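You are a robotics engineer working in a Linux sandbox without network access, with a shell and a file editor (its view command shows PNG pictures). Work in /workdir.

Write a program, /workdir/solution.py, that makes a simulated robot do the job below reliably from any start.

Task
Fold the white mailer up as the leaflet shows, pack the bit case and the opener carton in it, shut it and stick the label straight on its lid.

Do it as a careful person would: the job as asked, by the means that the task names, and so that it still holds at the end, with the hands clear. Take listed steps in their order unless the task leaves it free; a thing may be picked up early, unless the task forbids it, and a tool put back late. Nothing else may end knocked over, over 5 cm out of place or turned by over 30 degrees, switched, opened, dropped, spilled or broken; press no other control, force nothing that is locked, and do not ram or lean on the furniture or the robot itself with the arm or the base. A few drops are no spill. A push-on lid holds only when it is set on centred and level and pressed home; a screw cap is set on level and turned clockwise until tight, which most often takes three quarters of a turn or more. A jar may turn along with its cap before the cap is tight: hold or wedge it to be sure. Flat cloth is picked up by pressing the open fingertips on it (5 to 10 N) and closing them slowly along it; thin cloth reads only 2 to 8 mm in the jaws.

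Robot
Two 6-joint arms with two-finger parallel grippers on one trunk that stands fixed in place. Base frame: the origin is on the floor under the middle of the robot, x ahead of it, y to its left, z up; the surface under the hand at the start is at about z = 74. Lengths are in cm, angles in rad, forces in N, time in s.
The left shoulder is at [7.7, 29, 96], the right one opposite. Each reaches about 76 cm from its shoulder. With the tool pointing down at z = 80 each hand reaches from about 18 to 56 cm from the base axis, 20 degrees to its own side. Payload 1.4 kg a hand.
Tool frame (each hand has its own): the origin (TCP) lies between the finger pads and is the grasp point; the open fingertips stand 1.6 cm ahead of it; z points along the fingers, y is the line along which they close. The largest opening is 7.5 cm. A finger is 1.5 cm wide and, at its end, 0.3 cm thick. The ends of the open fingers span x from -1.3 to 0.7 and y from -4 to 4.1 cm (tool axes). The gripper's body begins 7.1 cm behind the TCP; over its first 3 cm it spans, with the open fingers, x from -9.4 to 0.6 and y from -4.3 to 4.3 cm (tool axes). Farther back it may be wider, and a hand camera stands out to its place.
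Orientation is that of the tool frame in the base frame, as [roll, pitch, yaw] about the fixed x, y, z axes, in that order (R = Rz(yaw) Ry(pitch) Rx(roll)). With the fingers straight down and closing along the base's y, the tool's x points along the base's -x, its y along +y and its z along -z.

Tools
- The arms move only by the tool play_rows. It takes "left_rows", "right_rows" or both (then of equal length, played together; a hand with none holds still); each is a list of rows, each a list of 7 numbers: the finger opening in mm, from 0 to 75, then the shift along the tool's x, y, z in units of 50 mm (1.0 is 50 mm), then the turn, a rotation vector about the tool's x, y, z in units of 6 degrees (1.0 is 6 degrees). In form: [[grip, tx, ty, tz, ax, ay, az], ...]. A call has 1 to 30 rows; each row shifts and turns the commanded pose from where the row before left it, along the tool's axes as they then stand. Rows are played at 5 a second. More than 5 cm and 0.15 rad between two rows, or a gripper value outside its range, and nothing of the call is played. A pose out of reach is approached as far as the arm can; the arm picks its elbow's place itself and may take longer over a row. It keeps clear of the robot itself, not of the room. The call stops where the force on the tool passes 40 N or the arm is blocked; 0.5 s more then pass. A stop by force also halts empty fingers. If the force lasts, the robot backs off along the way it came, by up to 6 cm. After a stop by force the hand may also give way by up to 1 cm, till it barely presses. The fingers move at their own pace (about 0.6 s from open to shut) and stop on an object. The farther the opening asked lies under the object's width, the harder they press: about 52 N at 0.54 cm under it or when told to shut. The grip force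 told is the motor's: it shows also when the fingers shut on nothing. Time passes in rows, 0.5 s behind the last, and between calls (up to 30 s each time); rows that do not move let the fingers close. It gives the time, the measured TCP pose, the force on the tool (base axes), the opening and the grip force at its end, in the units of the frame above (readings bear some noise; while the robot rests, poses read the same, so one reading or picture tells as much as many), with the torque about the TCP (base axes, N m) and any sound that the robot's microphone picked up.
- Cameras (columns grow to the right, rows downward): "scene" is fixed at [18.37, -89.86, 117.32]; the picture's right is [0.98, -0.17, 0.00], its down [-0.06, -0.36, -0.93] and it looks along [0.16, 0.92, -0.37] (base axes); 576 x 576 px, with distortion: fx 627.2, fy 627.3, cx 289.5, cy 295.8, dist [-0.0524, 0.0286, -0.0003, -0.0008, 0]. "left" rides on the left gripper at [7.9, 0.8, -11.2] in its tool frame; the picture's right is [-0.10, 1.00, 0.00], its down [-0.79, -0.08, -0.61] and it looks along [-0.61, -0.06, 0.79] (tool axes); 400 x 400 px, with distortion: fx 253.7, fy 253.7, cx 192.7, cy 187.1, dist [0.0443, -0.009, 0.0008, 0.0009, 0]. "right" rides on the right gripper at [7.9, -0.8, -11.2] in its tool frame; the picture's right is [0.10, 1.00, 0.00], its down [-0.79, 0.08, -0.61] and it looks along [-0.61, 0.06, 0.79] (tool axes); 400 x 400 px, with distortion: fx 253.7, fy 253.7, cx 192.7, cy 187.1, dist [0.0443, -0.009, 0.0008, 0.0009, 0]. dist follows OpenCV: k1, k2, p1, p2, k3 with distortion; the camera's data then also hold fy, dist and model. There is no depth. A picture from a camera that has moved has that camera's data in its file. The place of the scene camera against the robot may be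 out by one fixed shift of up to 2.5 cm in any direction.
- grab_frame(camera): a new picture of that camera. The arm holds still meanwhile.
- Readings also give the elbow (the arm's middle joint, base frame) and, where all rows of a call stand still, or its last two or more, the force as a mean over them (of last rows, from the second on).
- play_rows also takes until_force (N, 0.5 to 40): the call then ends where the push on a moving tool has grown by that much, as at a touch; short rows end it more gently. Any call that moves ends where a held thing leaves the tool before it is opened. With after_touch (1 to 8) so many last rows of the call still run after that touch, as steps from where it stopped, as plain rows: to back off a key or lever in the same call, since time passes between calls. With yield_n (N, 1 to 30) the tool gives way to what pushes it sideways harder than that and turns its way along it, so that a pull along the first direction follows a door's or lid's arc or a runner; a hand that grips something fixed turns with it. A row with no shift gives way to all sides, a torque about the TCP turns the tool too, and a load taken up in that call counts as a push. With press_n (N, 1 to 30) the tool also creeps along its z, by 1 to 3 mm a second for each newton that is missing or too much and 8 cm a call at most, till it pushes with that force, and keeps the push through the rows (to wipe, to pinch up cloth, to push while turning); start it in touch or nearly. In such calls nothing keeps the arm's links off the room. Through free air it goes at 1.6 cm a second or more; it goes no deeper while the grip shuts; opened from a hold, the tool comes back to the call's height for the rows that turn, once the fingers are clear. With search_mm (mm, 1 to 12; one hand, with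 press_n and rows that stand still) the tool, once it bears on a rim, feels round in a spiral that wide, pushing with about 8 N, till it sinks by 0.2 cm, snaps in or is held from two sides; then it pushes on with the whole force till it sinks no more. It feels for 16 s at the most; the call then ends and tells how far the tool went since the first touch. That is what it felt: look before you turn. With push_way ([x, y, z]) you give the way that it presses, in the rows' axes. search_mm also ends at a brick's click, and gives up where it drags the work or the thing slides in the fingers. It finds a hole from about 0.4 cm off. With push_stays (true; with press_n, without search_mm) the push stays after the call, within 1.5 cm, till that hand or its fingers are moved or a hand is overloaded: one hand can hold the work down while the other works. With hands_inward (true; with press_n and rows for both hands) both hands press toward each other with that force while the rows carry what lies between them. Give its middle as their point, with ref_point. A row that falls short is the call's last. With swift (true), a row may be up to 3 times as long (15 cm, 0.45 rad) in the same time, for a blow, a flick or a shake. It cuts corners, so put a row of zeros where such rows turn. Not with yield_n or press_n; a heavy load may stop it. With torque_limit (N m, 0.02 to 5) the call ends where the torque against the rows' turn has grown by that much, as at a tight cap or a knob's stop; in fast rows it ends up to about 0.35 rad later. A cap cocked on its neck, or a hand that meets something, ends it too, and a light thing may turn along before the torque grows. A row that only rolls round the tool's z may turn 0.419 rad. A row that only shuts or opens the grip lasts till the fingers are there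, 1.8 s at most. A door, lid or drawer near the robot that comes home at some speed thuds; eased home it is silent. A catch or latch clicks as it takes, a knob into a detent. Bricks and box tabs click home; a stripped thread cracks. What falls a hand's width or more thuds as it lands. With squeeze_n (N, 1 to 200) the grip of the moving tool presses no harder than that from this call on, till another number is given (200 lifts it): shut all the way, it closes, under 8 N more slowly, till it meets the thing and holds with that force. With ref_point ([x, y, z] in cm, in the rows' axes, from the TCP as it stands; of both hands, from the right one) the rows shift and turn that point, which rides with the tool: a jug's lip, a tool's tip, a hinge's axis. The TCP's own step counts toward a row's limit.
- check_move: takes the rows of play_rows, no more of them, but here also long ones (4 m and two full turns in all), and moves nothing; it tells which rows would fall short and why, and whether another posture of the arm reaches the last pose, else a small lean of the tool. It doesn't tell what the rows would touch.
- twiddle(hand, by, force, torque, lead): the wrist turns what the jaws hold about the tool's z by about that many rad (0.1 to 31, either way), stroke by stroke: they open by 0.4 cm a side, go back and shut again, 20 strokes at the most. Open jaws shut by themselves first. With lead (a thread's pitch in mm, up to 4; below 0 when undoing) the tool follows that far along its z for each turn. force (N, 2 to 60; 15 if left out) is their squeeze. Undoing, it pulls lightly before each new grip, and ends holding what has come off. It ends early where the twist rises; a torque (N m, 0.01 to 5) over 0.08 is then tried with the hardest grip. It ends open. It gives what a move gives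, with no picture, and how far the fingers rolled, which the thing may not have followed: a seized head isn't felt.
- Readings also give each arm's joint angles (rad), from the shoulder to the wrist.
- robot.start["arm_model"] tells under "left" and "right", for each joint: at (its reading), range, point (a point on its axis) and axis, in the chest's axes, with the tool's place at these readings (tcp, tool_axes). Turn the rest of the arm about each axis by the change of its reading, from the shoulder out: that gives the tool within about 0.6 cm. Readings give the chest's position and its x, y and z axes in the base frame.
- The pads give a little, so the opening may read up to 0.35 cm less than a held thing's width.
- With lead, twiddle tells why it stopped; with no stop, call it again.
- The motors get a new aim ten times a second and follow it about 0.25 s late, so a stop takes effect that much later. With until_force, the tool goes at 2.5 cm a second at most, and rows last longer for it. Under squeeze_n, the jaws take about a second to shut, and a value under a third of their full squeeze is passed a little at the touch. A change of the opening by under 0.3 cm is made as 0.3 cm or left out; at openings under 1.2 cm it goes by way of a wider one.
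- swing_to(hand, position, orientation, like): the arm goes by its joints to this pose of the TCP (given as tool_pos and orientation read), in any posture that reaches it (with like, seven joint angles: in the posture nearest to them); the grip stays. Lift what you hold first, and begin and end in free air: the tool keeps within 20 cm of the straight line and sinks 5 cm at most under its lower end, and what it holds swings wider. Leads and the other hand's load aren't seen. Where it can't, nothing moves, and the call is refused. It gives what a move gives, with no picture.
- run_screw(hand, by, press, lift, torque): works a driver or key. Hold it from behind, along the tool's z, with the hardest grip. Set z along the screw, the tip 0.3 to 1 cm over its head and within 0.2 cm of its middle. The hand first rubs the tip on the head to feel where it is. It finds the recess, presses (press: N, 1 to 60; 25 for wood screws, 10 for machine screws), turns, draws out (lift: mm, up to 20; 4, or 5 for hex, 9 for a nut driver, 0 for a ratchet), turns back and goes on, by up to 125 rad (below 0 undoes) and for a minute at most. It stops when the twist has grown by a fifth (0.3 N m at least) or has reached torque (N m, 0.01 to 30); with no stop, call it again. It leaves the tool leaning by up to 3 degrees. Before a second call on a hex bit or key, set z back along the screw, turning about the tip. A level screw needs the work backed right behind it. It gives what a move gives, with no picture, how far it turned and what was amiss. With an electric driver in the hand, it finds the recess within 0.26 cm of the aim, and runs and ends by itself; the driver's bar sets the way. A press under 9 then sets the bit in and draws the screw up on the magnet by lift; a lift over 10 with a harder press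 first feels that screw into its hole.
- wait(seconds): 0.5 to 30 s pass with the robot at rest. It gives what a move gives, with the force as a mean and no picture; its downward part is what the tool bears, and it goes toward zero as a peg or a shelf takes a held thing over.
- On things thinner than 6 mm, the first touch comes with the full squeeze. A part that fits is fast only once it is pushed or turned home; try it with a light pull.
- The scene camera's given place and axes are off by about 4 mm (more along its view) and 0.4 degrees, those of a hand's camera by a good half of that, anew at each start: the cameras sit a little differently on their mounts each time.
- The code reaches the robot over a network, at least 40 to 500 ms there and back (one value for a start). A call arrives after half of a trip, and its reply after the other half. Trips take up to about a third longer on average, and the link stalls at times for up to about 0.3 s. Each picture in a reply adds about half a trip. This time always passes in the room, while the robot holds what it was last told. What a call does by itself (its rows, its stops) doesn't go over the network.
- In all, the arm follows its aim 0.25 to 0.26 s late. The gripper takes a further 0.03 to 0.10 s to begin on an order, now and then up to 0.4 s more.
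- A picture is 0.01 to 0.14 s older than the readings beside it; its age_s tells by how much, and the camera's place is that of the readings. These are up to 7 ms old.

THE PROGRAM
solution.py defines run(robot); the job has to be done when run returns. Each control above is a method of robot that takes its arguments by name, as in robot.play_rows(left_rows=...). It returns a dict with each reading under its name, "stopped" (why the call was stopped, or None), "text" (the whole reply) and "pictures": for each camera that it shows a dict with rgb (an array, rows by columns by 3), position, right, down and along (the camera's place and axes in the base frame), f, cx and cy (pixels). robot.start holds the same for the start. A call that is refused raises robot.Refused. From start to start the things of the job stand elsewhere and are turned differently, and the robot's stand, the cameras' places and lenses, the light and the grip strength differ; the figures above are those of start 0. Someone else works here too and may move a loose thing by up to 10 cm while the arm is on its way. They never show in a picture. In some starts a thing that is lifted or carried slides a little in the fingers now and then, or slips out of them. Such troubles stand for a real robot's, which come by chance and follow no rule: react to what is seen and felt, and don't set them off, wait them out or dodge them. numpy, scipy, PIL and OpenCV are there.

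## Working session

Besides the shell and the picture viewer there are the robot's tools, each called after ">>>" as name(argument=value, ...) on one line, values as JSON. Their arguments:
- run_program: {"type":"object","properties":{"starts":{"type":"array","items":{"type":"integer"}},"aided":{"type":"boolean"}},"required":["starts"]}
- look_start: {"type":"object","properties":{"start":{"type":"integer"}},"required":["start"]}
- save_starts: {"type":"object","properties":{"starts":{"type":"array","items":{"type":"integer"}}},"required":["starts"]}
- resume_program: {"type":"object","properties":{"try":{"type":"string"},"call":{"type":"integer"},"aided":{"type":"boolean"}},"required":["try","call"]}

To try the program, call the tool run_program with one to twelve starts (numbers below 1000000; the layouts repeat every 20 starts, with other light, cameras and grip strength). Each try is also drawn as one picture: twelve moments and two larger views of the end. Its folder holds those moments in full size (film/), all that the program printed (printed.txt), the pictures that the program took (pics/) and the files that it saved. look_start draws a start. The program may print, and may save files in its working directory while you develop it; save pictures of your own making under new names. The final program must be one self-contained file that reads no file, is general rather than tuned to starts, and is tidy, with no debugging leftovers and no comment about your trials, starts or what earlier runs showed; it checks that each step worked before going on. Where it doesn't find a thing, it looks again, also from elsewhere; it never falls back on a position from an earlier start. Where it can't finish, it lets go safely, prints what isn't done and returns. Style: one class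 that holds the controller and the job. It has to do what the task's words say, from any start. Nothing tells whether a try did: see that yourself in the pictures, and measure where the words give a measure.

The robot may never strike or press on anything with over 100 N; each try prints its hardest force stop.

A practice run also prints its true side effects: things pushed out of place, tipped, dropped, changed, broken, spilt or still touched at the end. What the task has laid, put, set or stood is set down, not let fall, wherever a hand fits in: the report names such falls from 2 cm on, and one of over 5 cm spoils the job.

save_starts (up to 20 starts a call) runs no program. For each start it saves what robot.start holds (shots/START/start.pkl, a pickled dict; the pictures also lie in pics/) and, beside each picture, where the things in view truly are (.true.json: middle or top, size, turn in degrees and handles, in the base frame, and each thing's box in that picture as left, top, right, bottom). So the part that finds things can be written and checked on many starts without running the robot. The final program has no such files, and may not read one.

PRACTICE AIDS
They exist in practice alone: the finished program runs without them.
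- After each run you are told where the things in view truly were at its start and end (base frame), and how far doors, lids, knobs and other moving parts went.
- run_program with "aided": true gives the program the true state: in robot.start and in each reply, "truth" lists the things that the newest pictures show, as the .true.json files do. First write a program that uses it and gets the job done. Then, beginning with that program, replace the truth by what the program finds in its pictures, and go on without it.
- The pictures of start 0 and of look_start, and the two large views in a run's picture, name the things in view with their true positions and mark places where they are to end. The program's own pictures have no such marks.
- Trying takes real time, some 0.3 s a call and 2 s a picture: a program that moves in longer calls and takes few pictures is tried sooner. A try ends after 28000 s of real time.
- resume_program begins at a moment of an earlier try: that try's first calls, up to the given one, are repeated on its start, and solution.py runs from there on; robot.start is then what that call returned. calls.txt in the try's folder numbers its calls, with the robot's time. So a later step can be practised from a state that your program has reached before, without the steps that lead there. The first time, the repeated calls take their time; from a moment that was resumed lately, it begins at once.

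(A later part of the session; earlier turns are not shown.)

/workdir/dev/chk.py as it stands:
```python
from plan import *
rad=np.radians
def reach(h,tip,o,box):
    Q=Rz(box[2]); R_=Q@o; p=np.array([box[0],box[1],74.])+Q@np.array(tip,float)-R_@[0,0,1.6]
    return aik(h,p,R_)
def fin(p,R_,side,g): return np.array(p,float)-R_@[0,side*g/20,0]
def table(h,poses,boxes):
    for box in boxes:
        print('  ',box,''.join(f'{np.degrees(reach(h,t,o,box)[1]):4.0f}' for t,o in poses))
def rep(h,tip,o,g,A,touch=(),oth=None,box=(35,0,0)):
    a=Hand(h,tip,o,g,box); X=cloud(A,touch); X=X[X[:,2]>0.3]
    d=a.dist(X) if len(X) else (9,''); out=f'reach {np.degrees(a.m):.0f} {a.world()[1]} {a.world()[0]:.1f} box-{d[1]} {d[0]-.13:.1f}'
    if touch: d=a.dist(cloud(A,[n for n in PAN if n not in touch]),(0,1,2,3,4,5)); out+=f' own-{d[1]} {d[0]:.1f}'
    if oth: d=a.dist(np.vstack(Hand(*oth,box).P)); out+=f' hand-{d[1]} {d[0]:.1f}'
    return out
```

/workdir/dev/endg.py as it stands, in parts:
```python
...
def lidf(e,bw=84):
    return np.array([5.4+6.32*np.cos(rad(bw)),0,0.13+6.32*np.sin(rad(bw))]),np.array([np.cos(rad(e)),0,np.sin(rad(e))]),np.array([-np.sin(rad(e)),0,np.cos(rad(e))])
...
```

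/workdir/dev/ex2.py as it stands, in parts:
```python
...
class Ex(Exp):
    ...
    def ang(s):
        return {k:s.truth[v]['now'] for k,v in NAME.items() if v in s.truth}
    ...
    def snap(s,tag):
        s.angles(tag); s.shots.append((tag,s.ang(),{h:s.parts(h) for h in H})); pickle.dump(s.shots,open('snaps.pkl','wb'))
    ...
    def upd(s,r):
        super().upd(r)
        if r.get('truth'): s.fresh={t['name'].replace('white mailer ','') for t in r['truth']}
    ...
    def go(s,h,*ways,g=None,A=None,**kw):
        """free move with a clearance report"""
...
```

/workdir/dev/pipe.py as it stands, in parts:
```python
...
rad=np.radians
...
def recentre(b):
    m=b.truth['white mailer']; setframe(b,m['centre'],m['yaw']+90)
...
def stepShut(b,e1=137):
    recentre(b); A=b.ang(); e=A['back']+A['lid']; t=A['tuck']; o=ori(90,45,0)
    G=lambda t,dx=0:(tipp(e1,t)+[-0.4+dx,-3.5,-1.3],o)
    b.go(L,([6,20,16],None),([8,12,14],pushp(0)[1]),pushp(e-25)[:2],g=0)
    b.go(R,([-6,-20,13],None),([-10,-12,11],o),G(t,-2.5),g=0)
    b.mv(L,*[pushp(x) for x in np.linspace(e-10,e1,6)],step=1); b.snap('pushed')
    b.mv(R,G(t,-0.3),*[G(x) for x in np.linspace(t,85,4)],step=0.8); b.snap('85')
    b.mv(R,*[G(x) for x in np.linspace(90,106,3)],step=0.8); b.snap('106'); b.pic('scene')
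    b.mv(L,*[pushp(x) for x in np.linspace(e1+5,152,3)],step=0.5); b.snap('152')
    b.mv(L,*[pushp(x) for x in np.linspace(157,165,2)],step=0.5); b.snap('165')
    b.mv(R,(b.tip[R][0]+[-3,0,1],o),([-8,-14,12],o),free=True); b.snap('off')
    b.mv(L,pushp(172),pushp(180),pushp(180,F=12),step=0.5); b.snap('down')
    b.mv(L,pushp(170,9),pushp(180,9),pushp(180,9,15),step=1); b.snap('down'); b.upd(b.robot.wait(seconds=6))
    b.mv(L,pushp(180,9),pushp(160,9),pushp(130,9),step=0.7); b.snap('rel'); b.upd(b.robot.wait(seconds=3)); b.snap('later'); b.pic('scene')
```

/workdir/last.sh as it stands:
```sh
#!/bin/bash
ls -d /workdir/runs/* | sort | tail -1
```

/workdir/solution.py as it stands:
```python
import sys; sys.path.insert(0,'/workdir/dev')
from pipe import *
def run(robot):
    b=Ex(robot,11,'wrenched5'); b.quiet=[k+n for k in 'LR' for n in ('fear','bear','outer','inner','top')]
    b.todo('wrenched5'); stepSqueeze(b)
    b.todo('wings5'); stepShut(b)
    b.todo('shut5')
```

```bash
cd /workdir && cat >> dev/pipe.py <<'E'
def jw(b,h,w,n=6):
    """way points from the present command to w, straight in joint space"""
    Q=Rz(b.a); f=lambda w:aik(h,b.c+Q@np.array(w[0],float)-Q@w[1]@[0,0,1.6],Q@w[1])[0]
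    q0,q1=f(b.tip[h]),f(w); out=[]
    for k in np.arange(1,n+1)/n:
        p,R_=afk(h,q0+(q1-q0)*k); out.append((Q.T@(p+R_@[0,0,1.6]-b.c),Q.T@R_))
    return out
E
sed -i 's/b.go(L,(\[6,20,16\],None),(\[8,12,14\],pushp(0)\[1\]),pushp(e-25)\[:2\],g=0)/b.go(L,*jw(b,L,([8,16,14],pushp(0)[1])),pushp(e-25)[:2],g=0)/; s/b.go(R,(\[-6,-20,13\],None),(\[-10,-12,11\],o),G(t,-2.5),g=0)/b.go(R,*jw(b,R,([-8,-16,12],o)),G(t,-2.5),g=0)/' dev/pipe.py
sed -i "s/Ex(robot,11,'wrenched5')/Ex(robot,11,'wings5')/; /stepSqueeze/d" solution.py
```

```text
(no output)
```

>>> resume_program(try="087_start11", call=188, aided=true)

```text
start 11: the program ran to its end; ended at 474 s after 15 calls; force stops 0; side effects: none; picture: runs/088_start11/film.png
truly, at the start (base frame, cm): white mailer middle [37.8, 2.7, 74.1], turned -87.0 degrees; bit case middle [37.4, 34.9, 74.9], turned -164.0 degrees; white mailer inside top [38.2, 2.7, 74.3], turned -87.0 degrees; opener carton middle [54.1, 35.6, 74.9], turned -175.0 degrees; label middle [50.2, -30.5, 81.5], turned -74.0 degrees; white mailer left inner wall middle [36.9, 22.1, 74.1], turned to 0.0 degrees (shut 90.0, open 0.0); white mailer left wall top middle [37.0, 18.6, 74.1], turned to 0.0 degrees (shut 90.0, open 0.0); white mailer left outer wall middle [37.2, 15.1, 74.1], turned to -0.0 degrees (shut 90.0, open 0.0); white mailer left front ear middle [28.8, 13.6, 74.1], turned to -0.0 degrees (shut 90.0, open 0.0); white mailer left back ear middle [45.6, 14.4, 74.1], turned to 0.0 degrees (shut 90.0, open 0.0); white mailer left lid wing middle [54.2, 14.0, 74.1], turned to 0.0 degrees (shut 90.0, open 0.0); white mailer front wall middle [29.3, 2.3, 74.1], turned to 0.0 degrees (shut 90.0, open 0.0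); white mailer back wall middle [46.3, 3.1, 74.1], turned to -0.0 degrees (shut 90.0, open 0.0); label feeder middle [54.3, -29.3, 77.7], turned -74.0 degrees; white mailer right inner wall middle [38.7, -16.7, 74.1], turned to 0.0 degrees (shut 90.0, open 0.0); white mailer lid middle [54.7, 3.5, 74.1], turned to -0.0 degrees (shut 90.0, open 0.0)
truly, at the end (base frame, cm): white mailer middle [30.4, -1.5, 74.1], turned -62.0 degrees; bit case middle [30.6, -1.3, 75.2], turned 115.0 degrees; opener carton middle [30.7, -1.1, 77.1], turned 118.0 degrees; label middle [50.2, -30.5, 81.5], turned -74.0 degrees; white mailer lid middle [33.5, 0.1, 85.4], turned to 17.9 degrees (shut 90.0, open 0.0); white mailer right lid wing middle [35.4, -8.1, 84.7], turned to 92.1 degrees (shut 90.0, open 0.0); white mailer left lid wing middle [27.9, 6.1, 84.7], turned to 97.5 degrees (shut 90.0, open 0.0); white mailer tuck flap middle [29.6, -2.0, 90.8], turned to 61.5 degrees (shut 90.0, open 0.0); white mailer right wall top middle [34.6, -9.5, 80.5], turned to 81.5 degrees (shut 90.0, open 0.0); white mailer right front ear middle [31.8, -11.0, 77.3], turned to 89.5 degrees (shut 90.0, open 0.0); white mailer back wall middle [35.1, 1.0, 77.3], turned to 91.2 degrees (shut 90.0, open 0.0); white mailer right outer wall middle [34.8, -9.8, 77.3], turned to 89.6 degrees (shut 90.0, open 0.0); white mailer right inner wall middle [34.5, -9.2, 77.5], turned to 97.7 degrees (shut 90.0, open 0.0); white mailer left wall top middle [26.1, 6.4, 80.5], turned to 80.3 degrees (shut 90.0, open 0.0); white mailer right back ear middle [37.2, -8.1, 77.1], turned to 89.5 degrees (shut 90.0, open 0.0); white mailer front wall middle [25.5, -4.2, 77.3], turned to 86.8 degrees (shut 90.0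, open 0.0)
truly, parts that move: white mailer left inner wall turns from 90 (shut) to 0 (open) degrees: 0 at the start, 0 to 99 on the way, 99 at the end; white mailer left wall top turns from 90 (shut) to 0 (open) degrees: 0 at the start, 0 to 80.3 on the way, 80.3 at the end; white mailer left outer wall turns from 90 (shut) to 0 (open) degrees: -0 at the start, -0 to 89.6 on the way, 89.6 at the end; white mailer left front ear turns from 90 (shut) to 0 (open) degrees: -0 at the start, -0 to -0 on the way, -0 at the end; white mailer left back ear turns from 90 (shut) to 0 (open) degrees: 0 at the start, 0 to 89.5 on the way, 89.5 at the end; white mailer left lid wing turns from 90 (shut) to 0 (open) degrees: 0 at the start, 0 to 167.1 on the way, 97.5 at the end; white mailer front wall turns from 90 (shut) to 0 (open) degrees: 0 at the start, 0 to 86.8 on the way, 86.8 at the end; white mailer back wall turns from 90 (shut) to 0 (open) degrees: -0 at the start, -0 to 91.2 on the way, 91.2 at the end
```

```bash
cd /workdir && grep -v ' tip \[' $(./last.sh)/log.txt | cut -c1-220
```

```text
    pushed front=87 back=88 lid=29 tuck=57 Lwing=98 Rwing=92 | box [0.  0.  0.1] 0 0
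    85 front=87 back=88 lid=26 tuck=69 Lwing=98 Rwing=92 | box [0.  0.  0.1] 0 0
    106 front=87 back=88 lid=22 tuck=88 Lwing=98 Rwing=92 | box [0.  0.  0.1] 0 0
    152 front=87 back=88 lid=21 tuck=86 Lwing=98 Rwing=92 | box [0.  0.  0.1] 0 0
    165 front=87 back=88 lid=24 tuck=84 Lwing=98 Rwing=92 | box [0.  0.  0.1] 0 0
    off front=87 back=91 lid=24 tuck=62 Lwing=98 Rwing=92 | box [0.  0.  0.1] 0 0
    down front=87 back=91 lid=18 tuck=62 Lwing=98 Rwing=92 | box [0.  0.  0.1] 0 0
    down front=87 back=91 lid=18 tuck=62 Lwing=98 Rwing=92 | box [0.  0.  0.1] 0 0
    rel front=87 back=91 lid=18 tuck=62 Lwing=98 Rwing=92 | box [0.  0.  0.1] 0 0
    later front=87 back=91 lid=18 tuck=62 Lwing=98 Rwing=92 | box [0.  0.  0.1] 0 0
== shut5 088_start11 call 203
```

```bash
cd /workdir && cat >> dev/pipe.py <<'E'
def guidep(e,t,r=3.6,bw=85,Y=0):
    H0,S,N=lidf(e,bw); a=rad(e+t); u=np.array([np.cos(a),0,np.sin(a)]); m=np.array([np.sin(a),0,-np.cos(a)])
    return H0+10.43*S+r*u+m*np.interp(e+t,[180,250],[0.6,0.45])+[0,Y,0],Ry(-np.interp(e+t,[190,240],[0,15]))@ori(90,45,0)
def stepShut(b):
    recentre(b); A=b.ang(); e=A['back']+A['lid']; t=A['tuck']; o=ori(-90,45,0)
    b.go(L,*jw(b,L,([11,16,11],o)),g=0)
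    p,q=guidep(e,t); b.go(R,*jw(b,R,(p+[0,-14,1],q)),(p+[0,-4,2],q),g=0)
    b.mv(R,(p+[0,0,0.7],q),*[guidep(x,t+(x-e)*0.25) for x in np.linspace(e,135,6)],step=1); b.snap('135'); t=t+(135-e)*0.25
    b.go(L,([9,2,5],o),([7.5,-1,2.5],o)); b.mv(L,([6.8,-1,2.5],o),step=0.5); b.snap('backed')
    b.mv(R,*[guidep(135+(x-t)*0.15,x) for x in np.linspace(t,106,6)],step=0.7); b.snap('106'); b.pic('scene')
    b.mv(R,guidep(146,106),guidep(151,105),step=0.5); b.snap('151')
    b.mv(R,guidep(156,103),guidep(159,101),step=0.5); b.snap('159'); b.pic('scene')
    b.mv(R,(b.tip[R][0]+[-1.5,0,0.3],None),step=0.5); b.snap('off')
    q=ori(90,35,0); b.mv(R,([-6.5,0,13],q),([-3,0,12.5],q),free=True); b.snap('over')
    b.mv(L,([9,6,5],o),([9,18,12],o),free=True)
    b.mv(R,([-3,0,10],q),([-3.5,0,7],q),step=0.7); b.snap('down'); b.mv(R,([-3.5,0,6.9],q,[0,0,-15])); b.snap('pressed'); b.upd(b.robot.wait(seconds=6))
    b.mv(R,([-3.5,0,7],q),([-3.5,0,12],q),step=0.7); b.snap('rel'); b.upd(b.robot.wait(seconds=3)); b.snap('later'); b.pic('scene')
E
```

```text
(no output)
```

>>> resume_program(try="087_start11", call=188, aided=true)

```text
start 11: the program ran to its end; ended at 479 s after 19 calls; force stops 0; side effects: none; picture: runs/089_start11/film.png
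truly, at the start (base frame, cm): white mailer middle [37.8, 2.7, 74.1], turned -87.0 degrees; bit case middle [37.4, 34.9, 74.9], turned -164.0 degrees; white mailer inside top [38.2, 2.7, 74.3], turned -87.0 degrees; opener carton middle [54.1, 35.6, 74.9], turned -175.0 degrees; label middle [50.2, -30.5, 81.5], turned -74.0 degrees; white mailer left inner wall middle [36.9, 22.1, 74.1], turned to 0.0 degrees (shut 90.0, open 0.0); white mailer left wall top middle [37.0, 18.6, 74.1], turned to 0.0 degrees (shut 90.0, open 0.0); white mailer left outer wall middle [37.2, 15.1, 74.1], turned to -0.0 degrees (shut 90.0, open 0.0); white mailer left front ear middle [28.8, 13.6, 74.1], turned to -0.0 degrees (shut 90.0, open 0.0); white mailer left back ear middle [45.6, 14.4, 74.1], turned to 0.0 degrees (shut 90.0, open 0.0); white mailer left lid wing middle [54.2, 14.0, 74.1], turned to 0.0 degrees (shut 90.0, open 0.0); white mailer front wall middle [29.3, 2.3, 74.1], turned to 0.0 degrees (shut 90.0, open 0.0); white mailer back wall middle [46.3, 3.1, 74.1], turned to -0.0 degrees (shut 90.0, open 0.0); label feeder middle [54.3, -29.3, 77.7], turned -74.0 degrees; white mailer right inner wall middle [38.7, -16.7, 74.1], turned to 0.0 degrees (shut 90.0, open 0.0); white mailer lid middle [54.7, 3.5, 74.1], turned to -0.0 degrees (shut 90.0, open 0.0)
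truly, at the end (base frame, cm): white mailer middle [38.4, 0.2, 74.1], turned -72.0 degrees; bit case middle [37.7, 0.1, 75.2], turned 107.0 degrees; white mailer inside top [38.8, 0.3, 74.3], turned -72.0 degrees; opener carton middle [37.8, 0.3, 77.1], turned 109.0 degrees; label middle [50.2, -30.5, 81.5], turned -74.0 degrees; white mailer tuck flap middle [38.8, 0.3, 91.2], turned to 65.2 degrees (shut 90.0, open 0.0); white mailer lid middle [42.5, 1.6, 85.6], turned to 13.6 degrees (shut 90.0, open 0.0); white mailer left lid wing middle [37.9, 8.3, 85.1], turned to 97.7 degrees (shut 90.0, open 0.0); white mailer front wall middle [33.1, -1.6, 77.3], turned to 86.8 degrees (shut 90.0, open 0.0); white mailer right lid wing middle [43.0, -6.8, 85.1], turned to 92.3 degrees (shut 90.0, open 0.0); white mailer left wall top middle [35.6, 8.7, 80.5], turned to 80.2 degrees (shut 90.0, open 0.0); white mailer right wall top middle [41.3, -8.4, 80.5], turned to 81.6 degrees (shut 90.0, open 0.0); white mailer left front ear middle [32.5, 7.7, 77.3], turned to 89.5 degrees (shut 90.0, open 0.0); white mailer left inner wall middle [35.7, 8.4, 77.5], turned to 99.1 degrees (shut 90.0, open 0.0); white mailer left outer wall middle [35.5, 9.1, 77.3], turned to 89.6 degrees (shut 90.0, open 0.0); white mailer back wall middle [43.6, 1.9, 77.3], turned to 89.1 degrees (shut 90.0, open 0.0)
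truly, parts that move: white mailer left inner wall turns from 90 (shut) to 0 (open) degrees: 0 at the start, 0 to 99.1 on the way, 99.1 at the end; white mailer left wall top turns from 90 (shut) to 0 (open) degrees: 0 at the start, 0 to 80.3 on the way, 80.2 at the end; white mailer left outer wall turns from 90 (shut) to 0 (open) degrees: -0 at the start, -0 to 89.6 on the way, 89.6 at the end; white mailer left front ear turns from 90 (shut) to 0 (open) degrees: -0 at the start, -0 to 89.5 on the way, 89.5 at the end; white mailer left back ear turns from 90 (shut) to 0 (open) degrees: 0 at the start, 0 to 89.5 on the way, 89.5 at the end; white mailer left lid wing turns from 90 (shut) to 0 (open) degrees: 0 at the start, 0 to 98 on the way, 97.7 at the end; white mailer front wall turns from 90 (shut) to 0 (open) degrees: 0 at the start, 0 to 86.8 on the way, 86.8 at the end; white mailer back wall turns from 90 (shut) to 0 (open) degrees: -0 at the start, -0 to 89.4 on the way, 89.1 at the end
```

```bash
cd /workdir && grep -v ' tip \[' $(./last.sh)/log.txt | cut -c1-220
```

```text
    135 front=87 back=87 lid=18 tuck=58 Lwing=98 Rwing=92 | box [0.  0.  0.1] 0 0
   near {'lid': (-1.1, 'body', array([ 8., -1.,  2.])), 'Lwing': (-0.4, 'body', array([8., 1., 4.])), 'back': (-0.1, 'mid', array([ 8., -1.,  2.])), 'tuck': (0.0, 'body', array([ 8., -1.,  2.]))}
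    backed front=87 back=89 lid=13 tuck=65 Lwing=98 Rwing=92 | box [-1.1 -0.4  0.1] 6 0
    106 front=87 back=89 lid=14 tuck=80 Lwing=98 Rwing=92 | box [-1.3 -0.4  0.1] 7 0
    151 front=87 back=89 lid=15 tuck=91 Lwing=98 Rwing=92 | box [-1.3 -0.4  0.1] 7 0
    159 front=87 back=89 lid=21 tuck=103 Lwing=98 Rwing=92 | box [-1.2 -0.4  0.1] 8 0
    off front=87 back=89 lid=27 tuck=86 Lwing=98 Rwing=92 | box [-1.2 -0.4  0.1] 8 0
    over front=87 back=89 lid=10 tuck=80 Lwing=98 Rwing=92 | box [-1.3 -0.8  0.1] 13 0
    down front=87 back=89 lid=11 tuck=113 Lwing=98 Rwing=92 | box [-1.1 -0.7  0.9] 13 8
    pressed front=87 back=89 lid=20 tuck=112 Lwing=98 Rwing=92 | box [ 1.  -0.7  0.1] 18 0
    rel front=87 back=89 lid=14 tuck=65 Lwing=98 Rwing=92 | box [ 1.9 -0.   0.1] 17 0
    later front=87 back=89 lid=14 tuck=65 Lwing=98 Rwing=92 | box [ 1.9 -0.   0.1] 17 0
== shut5 089_start11 call 207
```

```bash
cd /workdir; wc -l dev/*.py; cat solution.py; cat dev/exp.py
```

```text
   68 dev/base.py
   72 dev/bm.py
   15 dev/cal1.py
   22 dev/cal2.py
   38 dev/cal3.py
   28 dev/cal4.py
   26 dev/cal5.py
   17 dev/cal6.py
   15 dev/chk.py
   27 dev/dp.py
   13 dev/edge.py
   32 dev/endg.py
   91 dev/ex2.py
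   73 dev/exp.py
   70 dev/flat.py
   28 dev/geo.py
   43 dev/hm.py
   67 dev/kin.py
   27 dev/lay.py
  474 dev/pipe.py
   74 dev/plan.py
   19 dev/show.py
   10 dev/snaps.py
   40 dev/tmpl.py
   21 dev/vis.py
 1410 total
import sys; sys.path.insert(0,'/workdir/dev')
from pipe import *
def run(robot):
    b=Ex(robot,11,'wings5'); b.quiet=[k+n for k in 'LR' for n in ('fear','bear','outer','inner','top')]
    b.todo('wings5'); stepShut(b)
    b.todo('shut5')
from base import *
import builtins,base
_log=open('log.txt','w')
def log(*a): builtins.print(*a,file=_log,flush=True)
base.print=log
def grav(h,q):
    p,R,P,A=afk(h,q,True)
    ms=[(1.4,(P[1]+P[2])/2,1),(1.0,(P[2]+P[3])/2,2),(0.45,(P[3]+P[4])/2,3),(0.4,P[4]+R@[0,0,2],4),(0.6,P[4]+R@[0.5,0,9],5)]
    return np.array([sum(np.cross(c-P[j],[0,0,-9.81*m])@A[j] for m,c,k in ms if k>=j)/100 for j in range(6)])
class Halt(Exception): pass
KJ=np.array([200,300,250,30,15,15.])
FR={0:([29.2,-3.4,74],8.6),3:([36.9,-8.0,74],-7.7),11:([37.8,2.7,74],2.8)}
class Exp(Base):
    lenient=False
    """poses are fingertip poses in the box frame"""
    def __init__(s,robot,start=0):
        super().__init__(robot); M=pickle.load(open('/workdir/tmp/models.pkl','rb')); s.x={h:M[start,h] for h in H}
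        s.c=np.array(FR[start][0],float); s.a=FR[start][1]
        s.tip={h:s.where(h) for h in H}
    def true(s,h,p,R):
        x=s.x[h]; q=aik(h,p,R)[0]; p,R=afk(h,q+x[:6]+x[12:18]*grav(h,q)); c=np.array([35,0,74.]); Q=rv(x[21:24])
        return Q@(p-c)+c+x[18:21],Q@R
    def read(s,h,p,R):
        a,A=p.copy(),R.copy()
        for i in range(4):
            b,B=s.true(h,a,A); a=a+p-b; A=R@B.T@A
        return a,A
    def where(s,h):
        p,R=s.true(h,*pose(s.r,h)); Q=Rz(-s.a)
        return Q@(p+R@[0,0,1.6]-s.c),Q@R
    def tocmd(s,h,p,R,F=None):
        R=Rz(s.a)@R; p,R=s.read(h,s.c+Rz(s.a)@p-R@[0,0,1.6],R)
        if F is None or not np.any(F): return p,R
        q=aik(h,p,R)[0]; _,_,P,A=afk(h,q,True)
        return afk(h,q+np.cross(A,p+R@[0,0,1.6]-P)@(Rz(s.a)@F)/100/KJ)
    def mk(s,h,ways,step):
        out=[];a=s.tip[h]; f0=a[2] if len(a)>2 else np.zeros(3)
        for b in ways:
            f=np.array(b[2] if len(b)>2 else [0,0,0],float)
            b=(np.array(b[0],float),a[1] if b[1] is None else b[1])
            n=int(max(1,np.ceil(np.linalg.norm(b[0]-a[0])/step-1e-6),np.ceil((np.linalg.norm(logR(a[1].T@b[1]))+0.012*np.linalg.norm(f-f0))/0.11-1e-6),np.ceil(np.linalg.norm(f-f0)/5)))
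            out+=[(*w,f0+(f-f0)*(i+1)/n) for i,w in enumerate(s.seg(a,b,n))]; a=(*b,f); f0=f
        s.tip[h]=a; out=[s.tocmd(h,*w) for w in out]
        m=min(aik(h,*w)[1] for w in out)
        if m<0.02: log('!!! reach',h,m,np.degrees(aik(h,*min(out,key=lambda w:aik(h,*w)[1]))[0]))
        return out
    def mv(s,h,*ways,g=None,step=2.5,free=False,**kw):
        if not isinstance(ways[0],tuple): ways=[(ways[0],ways[1] if len(ways)>1 else None)]
        ok=s.play({h:s.mk(h,ways,step)},{h:g},quiet=True,**kw)
        if not ok: s.tip[h]=s.where(h)
        if not ok and 'held thing' in str(s.r['stopped']): return s.mv(h,ways[-1],g=g,step=step,free=free,**kw)
        p,R=s.where(h); log(f"[{s.r['clock']:.1f}]",h,'tip',p,'err',p-s.tip[h][0],np.degrees(logR(R@s.tip[h][1].T)).round(),'F',(Rz(-s.a)@s.r[h+'_contact_force']).round(),s.r[h+'_opening'])
        if not ok and not s.lenient: raise Halt()
        if free:
            p,R=pose(s.r,h); s.cmd[h]=(s.cmd[h][0]+0.6*(p-s.cmd[h][0]),rv(0.6*logR(R@s.cmd[h][1].T))@s.cmd[h][1])
        return ok
    def d(s,h,d,**kw): return s.mv(h,s.tip[h][0]+np.array(d,float),**kw)
    def angles(s,tag=''):
        m=s.truth['white mailer']
        log('   ',tag,{n.replace('left ','L').replace('right ','R').replace(' wall',''):t['now'] for n,t in s.truth.items() if 'now' in t and abs(t['now'])>0.4},'box',Rz(-s.a)@(m['centre']-s.c),round(m['yaw']+90-s.a),m['tilt'])

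    def fin(s,p,R,side,g):
        """tip-centre position that puts the inner edge of the finger on tool side +-y at p"""
        return np.array(p,float)-R@[0,side*g/20,0]
    def hold(s,h,x,y,o,d=0.8,g=0):
        s.mv(h,[x,y,6],o,g=g,free=True)
        s.mv(h,[x,y,1.4],free=True)
        z0=max(abs(o[2,0])*0.6+abs(o[2,1])*(0.2+g/20),0)
        s.mv(h,[x,y,0.26+z0-d],step=0.4)
    def reframe(s):
        m=s.truth['white mailer']; s.c=np.array([*m['centre'][:2],74.])
        if abs(m['yaw']+90-s.a)>0.7: s.a=m['yaw']+90
        s.tip={h:s.where(h) for h in H}
```

```bash
cd /workdir; cat dev/ex2.py; cat dev/base.py; cat dev/endg.py
```

```text
from exp import *
from bm import *
import os
class Count:
    def __init__(s,r): s._r=r; s.n=0; s.start=r.start; s.Refused=r.Refused
    def __getattr__(s,k):
        f=getattr(s._r,k)
        def g(**kw): s.n+=1; return f(**kw)
        return g
class Ex(Exp):
    def __init__(s,robot,start,frm=None):
        super().__init__(Count(robot),start); s.A={}; s.frm=frm; s.shots=[]
        if frm:
            d=pickle.load(open(f'/workdir/tmp/st_{frm}.pkl','rb')); s.robot.n=d.pop('calls'); s.__dict__.update(d)
    def todo(s,name):
        if s.frm==name: s.frm=None; return True
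        if s.frm: return False
        pickle.dump(dict(cmd=s.cmd,grip=s.grip,truth=s.truth,tip=s.tip,c=s.c,a=s.a,calls=s.robot.n),open(f'/workdir/tmp/st_{name}.pkl','wb'))
        log('==',name,os.path.basename(os.getcwd()),'call',s.robot.n); return True
    def ang(s):
        return {k:s.truth[v]['now'] for k,v in NAME.items() if v in s.truth}
    def angles(s,tag=''):
        m=s.truth['white mailer']
        log('   ',tag,' '.join(f'{k}={v:.0f}' for k,v in s.ang().items() if abs(v)>1.4),'| box',Rz(-s.a)@(m['centre']-s.c),round(m['yaw']+90-s.a),m['tilt'])
    def parts(s,h,tip=None):
        p,R=(tip or s.where(h))[:2]; R=Rz(s.a)@R; p=s.c+Rz(s.a)@p-R@[0,0,1.6]
        return [(a-s.c)@Rz(s.a) for a in hand(h,p,R,s.r[h+'_opening'])]
    def snap(s,tag):
        s.angles(tag); s.shots.append((tag,s.ang(),{h:s.parts(h) for h in H})); pickle.dump(s.shots,open('snaps.pkl','wb'))
    def two(s,W,G={},step=2.5,**kw):
        ok=s.play({h:s.mk(h,w,step) for h,w in W.items()},G,quiet=True,**kw)
        for h in W:
            if not ok: s.tip[h]=s.where(h)
            p,R=s.where(h); log(f"[{s.r['clock']:.1f}]",h,'tip',p,'err',p-s.tip[h][0],'F',Rz(-s.a)@s.r[h+'_contact_force'],s.r[h+'_opening'])
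    def low(s,o,g=0): return abs(o[2,0])*0.6+abs(o[2,1])*(0.3+g/20)
    def hold(s,h,x,y,o,d=1.0,g=0,via=()):
        s.mv(h,*via,([x,y,2.0],o),g=g,free=True)
        s.mv(h,[x,y,0.26+s.low(o,g)-d],step=0.6)
    def press(s,h,x,y,o,N=25,via=()):
        s.mv(h,*via,([x,y,2.0],o),g=0,free=True); p=[x,y,0.1+s.low(o,0)]
        s.mv(h,(p,o),(p,o,[0,0,-N]),step=0.7)
    def lift(s,h,edge,u,o,L_,pre,top,g=60):
        edge=np.array([*edge,0.]);u=np.array([*u,0.]); side=np.sign(o[:,1]@u)
        F=lambda p: s.fin(p,o,side,g)-o@[0.6*np.sign(-o[2,0])*min(1,abs(o[2,0])*10),0,0]
        s.mv(h,(F(edge+0.6*u+[0,0,4]),o),(F(edge+0.6*u+[0,0,1.2]),o),g=g,free=True)
        z0=F(edge)[2]
        s.mv(h,F(edge+0.6*u+[0,0,-0.7]),step=0.5)
        z=s.where(h)[0][2]-z0+0.12; log('z',round(z,2))
        s.mv(h,(F(edge+0.6*u+[0,0,z]),None),(F(edge-pre*u+[0,0,z]),None),step=0.5); s.snap('pushed')
        W=[(F(edge-L_*u+(L_-pre)*(u*np.cos(a))+EZ*np.sin(a)*(L_-pre*0.2)+[0,0,z]),None) for a in np.radians([1.5,3,4.5,6,8,*np.linspace(8,top,7)[1:]])]
        s.mv(h,*W,step=1.2); s.snap('lifted')
        s.d(h,(pre+2.5)*u+[0,0,1.5]); s.angles('released')
    def ear(s,h,n,o,top=105,r=3.3,rho=3.4,via=()):
        sg=SG[h]; A=s.ang(); k=-1 if 'fear' in n else 1
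        P=lambda e,rho=rho:pt({**A,n:e},n,[k*(5.4+r),sg*(9+rho),-0.55])
        s.mv(h,*via,(P(-20)+[0,sg*4,6],o),(P(-20),o),g=0,free=True)
        s.mv(h,*[(P(e),o) for e in np.linspace(-10,top,8)],step=1.5); s.snap(n)
        s.mv(h,*[(P(e),o) for e in np.linspace(top,25,4)],(P(25)+[0,sg*3,5],o),step=2,free=True); s.angles('  rel')
    def jaws(s,h,P1,P2,yaw=0,pitch=0,X=0):
        """(Y,z) of the inner faces of the inner and the outer fingertip"""
        sg=SG[h]; d=np.subtract(P2,P1); c=np.add(P1,P2)/2
        return ([X,sg*c[0],c[1]],Rx(sg*np.degrees(np.arctan2(d[1],d[0])))@ori(sg*yaw,pitch,0)),10*np.hypot(*d)
    def ear2(s,h,k,o,via=()):
        sg=SG[h]; P=lambda x,y,z:([k*x,sg*y,z],o)
        s.mv(h,*via,P(8.3,17,7),P(8.3,12.3,1.8),g=0,free=True)
        s.mv(h,P(4.5,12.5,2.0),P(3.0,11.3,2.5),P(2.8,9.3,3.2),P(3.4,7.6,3.6),step=1.2); s.snap('ear')
        s.mv(h,P(3.4,10,3.6),P(4,14,4),P(4,16,9),step=2,free=True); s.angles('  rel')
    def upd(s,r):
        super().upd(r)
        if r.get('truth'): s.fresh={t['name'].replace('white mailer ','') for t in r['truth']}
    def angles(s,tag=''):
        m=s.truth['white mailer']; f=lambda k:'' if NAME[k] in s.fresh else '?'
        log('   ',tag,' '.join(f'{k}={v:.0f}{f(k)}' for k,v in s.ang().items() if (abs(v)>1.4 and k not in s.quiet) or k in s.show),'| box',Rz(-s.a)@(m['centre']-s.c),round(m['yaw']+90-s.a),m['tilt'])
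    quiet=();show=()
    def go(s,h,*ways,g=None,A=None,**kw):
        """free move with a clearance report"""
        g0=s.grip[h] if g is None else g; A={**s.ang(),**(A or {})}; a=s.tip[h]; worst={}
        for b in ways:
            b=(np.array(b[0],float),a[1] if b[1] is None else b[1])
            for p,R in s.seg(a,b,int(np.linalg.norm(b[0]-a[0])/2)+1):
                Q=Rz(s.a)@R; parts=[(x-s.c)@Rz(s.a) for x in hand(h,s.c+Rz(s.a)@p-Q@[0,0,1.6],Q,g0/10)]
                for n,(w,d) in clear(parts,A,0.5).items():
                    if d<worst.get(n,(9,))[0]: worst[n]=(float(d),w,p.round())
            a=b
        if worst: log('   near',worst)
        return s.mv(h,*ways,g=g,free=True,**kw)
    def ear2(s,h,k,o,via=()):
        sg=SG[h]; P=lambda x,y,z:([k*x,sg*y,z],o)
        s.go(h,*via,P(10,16,7),P(10,11.9,2.0),g=0)
        s.mv(h,P(4.8,12.2,2.0),P(3.0,11.3,2.5),P(2.8,9.3,3.2),P(3.4,7.6,3.6),step=1.2); s.snap('ear')
        s.mv(h,P(3.4,10,3.6),P(4,14,4),P(4,16,9),step=2); s.angles('  rel')
import numpy as np, time, pickle, json, cv2
from kin import *
np.set_printoptions(suppress=True,precision=2,linewidth=200)
H=('left','right')
def pose(r,h):
    return np.array(r[h+'_tool_pos'],float), Rot.from_euler('xyz',r[h+'_orientation']).as_matrix()
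def ori(yaw=0,pitch=0,roll=0):
    """fingers down; yaw about vertical, pitch>0 fingers point towards local +x, roll>0 towards local +y"""
    return Rz(yaw)@Ry(-pitch)@Rx(roll)@DOWN
class Base:
    def __init__(s,robot):
        s.robot=robot; s.r=robot.start
        s.cmd={h:pose(s.r,h) for h in H}
        s.grip={h:75. for h in H}
        st=pickle.load(open('/workdir/shots/0/start.pkl','rb'))
        s.arm={h:Arm(st['arm_model'][h]) for h in H}
        s.truth={}; s.upd(s.r); s.n=0; s.log=[]
    def upd(s,r):
        for t in r.get('truth') or []: s.truth[t['name'].replace('white mailer ','')]=t
    def q(s,h): return np.array(s.r[h+'_joint angles'])[IDX]
    def seg(s,a,b,n):
        w=logR(a[1].T@b[1])
        return [(a[0]+(b[0]-a[0])*i/n,a[1]@rv(w*i/n)) for i in range(1,n+1)]
    def path(s,h,ways,step=2.5,turn=0.12):
        out=[];a=s.cmd[h]
        for b in ways:
            b=(np.array(b[0],float),a[1] if b[1] is None else b[1])
            n=int(max(1,np.ceil(np.linalg.norm(b[0]-a[0])/step-1e-6),np.ceil(np.linalg.norm(logR(a[1].T@b[1]))/turn-1e-6)))
            out+=s.seg(a,b,n); a=b
        return out
    def play(s,paths,grips={},quiet=False,**kw):
        n=max(len(p) for p in paths.values())
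        paths={h:list(p)+[p[-1]]*(n-len(p)) for h,p in paths.items()}
        for h,g in grips.items():
            if g is not None: s.grip[h]=g
        for k in range(0,n,30):
            args={}
            for h,p in paths.items():
                a=s.cmd[h];rows=[]
                for b in p[k:k+30]:
                    rows.append([float(s.grip[h]),*map(float,a[1].T@(b[0]-a[0])/5),*map(float,np.degrees(logR(a[1].T@b[1]))/6)]); a=b
                args[h+'_rows']=rows; s.cmd[h]=a
            s.r=s.robot.play_rows(**args,**kw); s.upd(s.r)
            odd=[l for l in s.r['text'].split('\n') if not l.startswith(('left_','right_','chest','clock')) and 'joints allow' not in l]
            odd=[l[:150].replace('out of reach, approached as far as the arm can','out of reach') for l in odd if not l.startswith('stops so far') and 'changed by as much' not in l]
            s.log.append((dict(s.cmd),{k:v for k,v in s.r.items() if k not in('pictures','text')})); pickle.dump(s.log,open('calls.pkl','wb'))
            for h in paths:
                p,R=pose(s.r,h)
                if not quiet or odd: print(f"[{s.r['clock']:.1f}] {h} cmd",s.cmd[h][0],'err',p-s.cmd[h][0],'rot',np.degrees(logR(R@s.cmd[h][1].T)).round(1),'F',s.r[h+'_contact_force'],'open',s.r[h+'_opening'],odd or '')
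            if s.r['stopped'] or any('out of reach' in l for l in odd):
                for h in paths: s.cmd[h]=pose(s.r,h)
                return False
        return True
    def go(s,h,p,R=None,g=None,step=2.5,**kw):
        return s.play({h:s.path(h,[(p,R)],step)},{h:g},**kw)
    def rel(s,h,d,**kw): return s.go(h,s.cmd[h][0]+np.array(d,float),**kw)
    def pic(s,c,name=None):
        g=s.robot.grab_frame(camera=c); s.upd(g); P=g['pictures'][c]
        s.n+=1
        pickle.dump(dict(pic=P,cam=c,r={k:v for k,v in s.r.items() if k!='pictures'},truth=s.truth,cmd=s.cmd),open(f'p{s.n:02d}_{name or c}.pkl','wb'))
        return P
    def frame(s):
        m=s.truth['white mailer']; c=np.array(m['centre']); c[2]=74.
        a=m['yaw']+90
        a=(a+90)%180-90
        return c,a
    def angles(s):
        print('   angles',{n:t['now'] for n,t in s.truth.items() if 'now' in t and abs(t['now'])>0.4},s.truth['white mailer']['centre'],s.truth['white mailer']['yaw'],s.truth['white mailer']['tilt'])
from chk import *
L,R='left','right'
def lidf(e,bw=84):
    return np.array([5.4+6.32*np.cos(rad(bw)),0,0.13+6.32*np.sin(rad(bw))]),np.array([np.cos(rad(e)),0,np.sin(rad(e))]),np.array([-np.sin(rad(e)),0,np.cos(rad(e))])
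def wingp(h,e,phi,d=1.8,s=6.0,p=0,dY=0):
    sg=SG[h]; H0,S,N=lidf(e)
    return H0+s*S+[0,sg*(8.15+dY+d*np.cos(rad(phi))),0]+N*d*np.sin(rad(phi)),Ry(-e)@Rx(sg*(phi-90))@ori(0,p,0)
def squeezep(h,e,Y,n1,n0=-0.5,s=6.0,p=50):
    sg=SG[h]; H0,S,N=lidf(e)
    return (H0+s*S+[0,sg*Y,0]+N*(n1+n0)/2,Ry(90-e)@ori(-90*sg,p,0)),10*(n1-n0)
if __name__=='__main__':
    B=[(34,4,0),(36,4,0),(38,4,0),(40,4,0)]
    for p in (-20,-10,0):
        print('wrench p',p)
        for h in (L,R): table(h,[wingp(h,e,f,p=p) for e in (54,65) for f in (30,60,90,125)],B[::2])
    for p in (40,55,70,85):
        print('squeeze p',p)
        for h in (L,R): table(h,[squeezep(h,e,Y,3,p=p)[0] for e in (54,65,75) for Y in (14,4.5)],B[::2])
    A=dict(front=87,back=84,lid=-30,**{k+n:90 for k in 'LR' for n in ('fear','bear','outer','top','inner')})
    for p in (-10,0):
      for f,f2 in ((30,30),(60,40),(90,40),(125,40),(85,85)):
        print(p,f,rep(L,*wingp(L,54,f,p=p),0,{**A,'Lwing':f,'Rwing':f2},('Lwing',),(R,*wingp(R,54,f2,p=p),0),(36,4,0)))
    for p in (55,70):
      for Y,n,w in ((12,3.3,65),(6,2.8,127),(4.6,1.3,160)):
        t,g=squeezep(L,54,Y,n,p=p); print(p,Y,rep(L,*t,int(g),{**A,'Lwing':w,'Rwing':w},('Lwing','lid'),(R,*squeezep(R,54,Y,n,p=p)[0],int(g)),(36,4,0)))
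def tuckp(e,t,r=2.2,Y=-3.5,p=35):
    H0,S,N=lidf(e); a=rad(e+t)
    return H0+10.43*S+r*np.array([np.cos(a),0,np.sin(a)])+[0,Y,0],Ry(90-e-t)@ori(90,p,0)
def sqp(h,e,Y,n,g=None,s=5.2,p=60,f=15):
    sg=SG[h]; H0,S,N=lidf(e); o=Ry(90-e)@Rz(sg*f)@ori(-90*sg,p,0)
    if g is None: g=10*((8.15-Y)*np.sin(rad(f))+(n+0.2)*np.cos(rad(f)))
    return (H0+s*S+[0,sg*Y,0]+N*n-g/20*(N*np.cos(rad(f))-[0,sg*np.sin(rad(f)),0]),o),g
```

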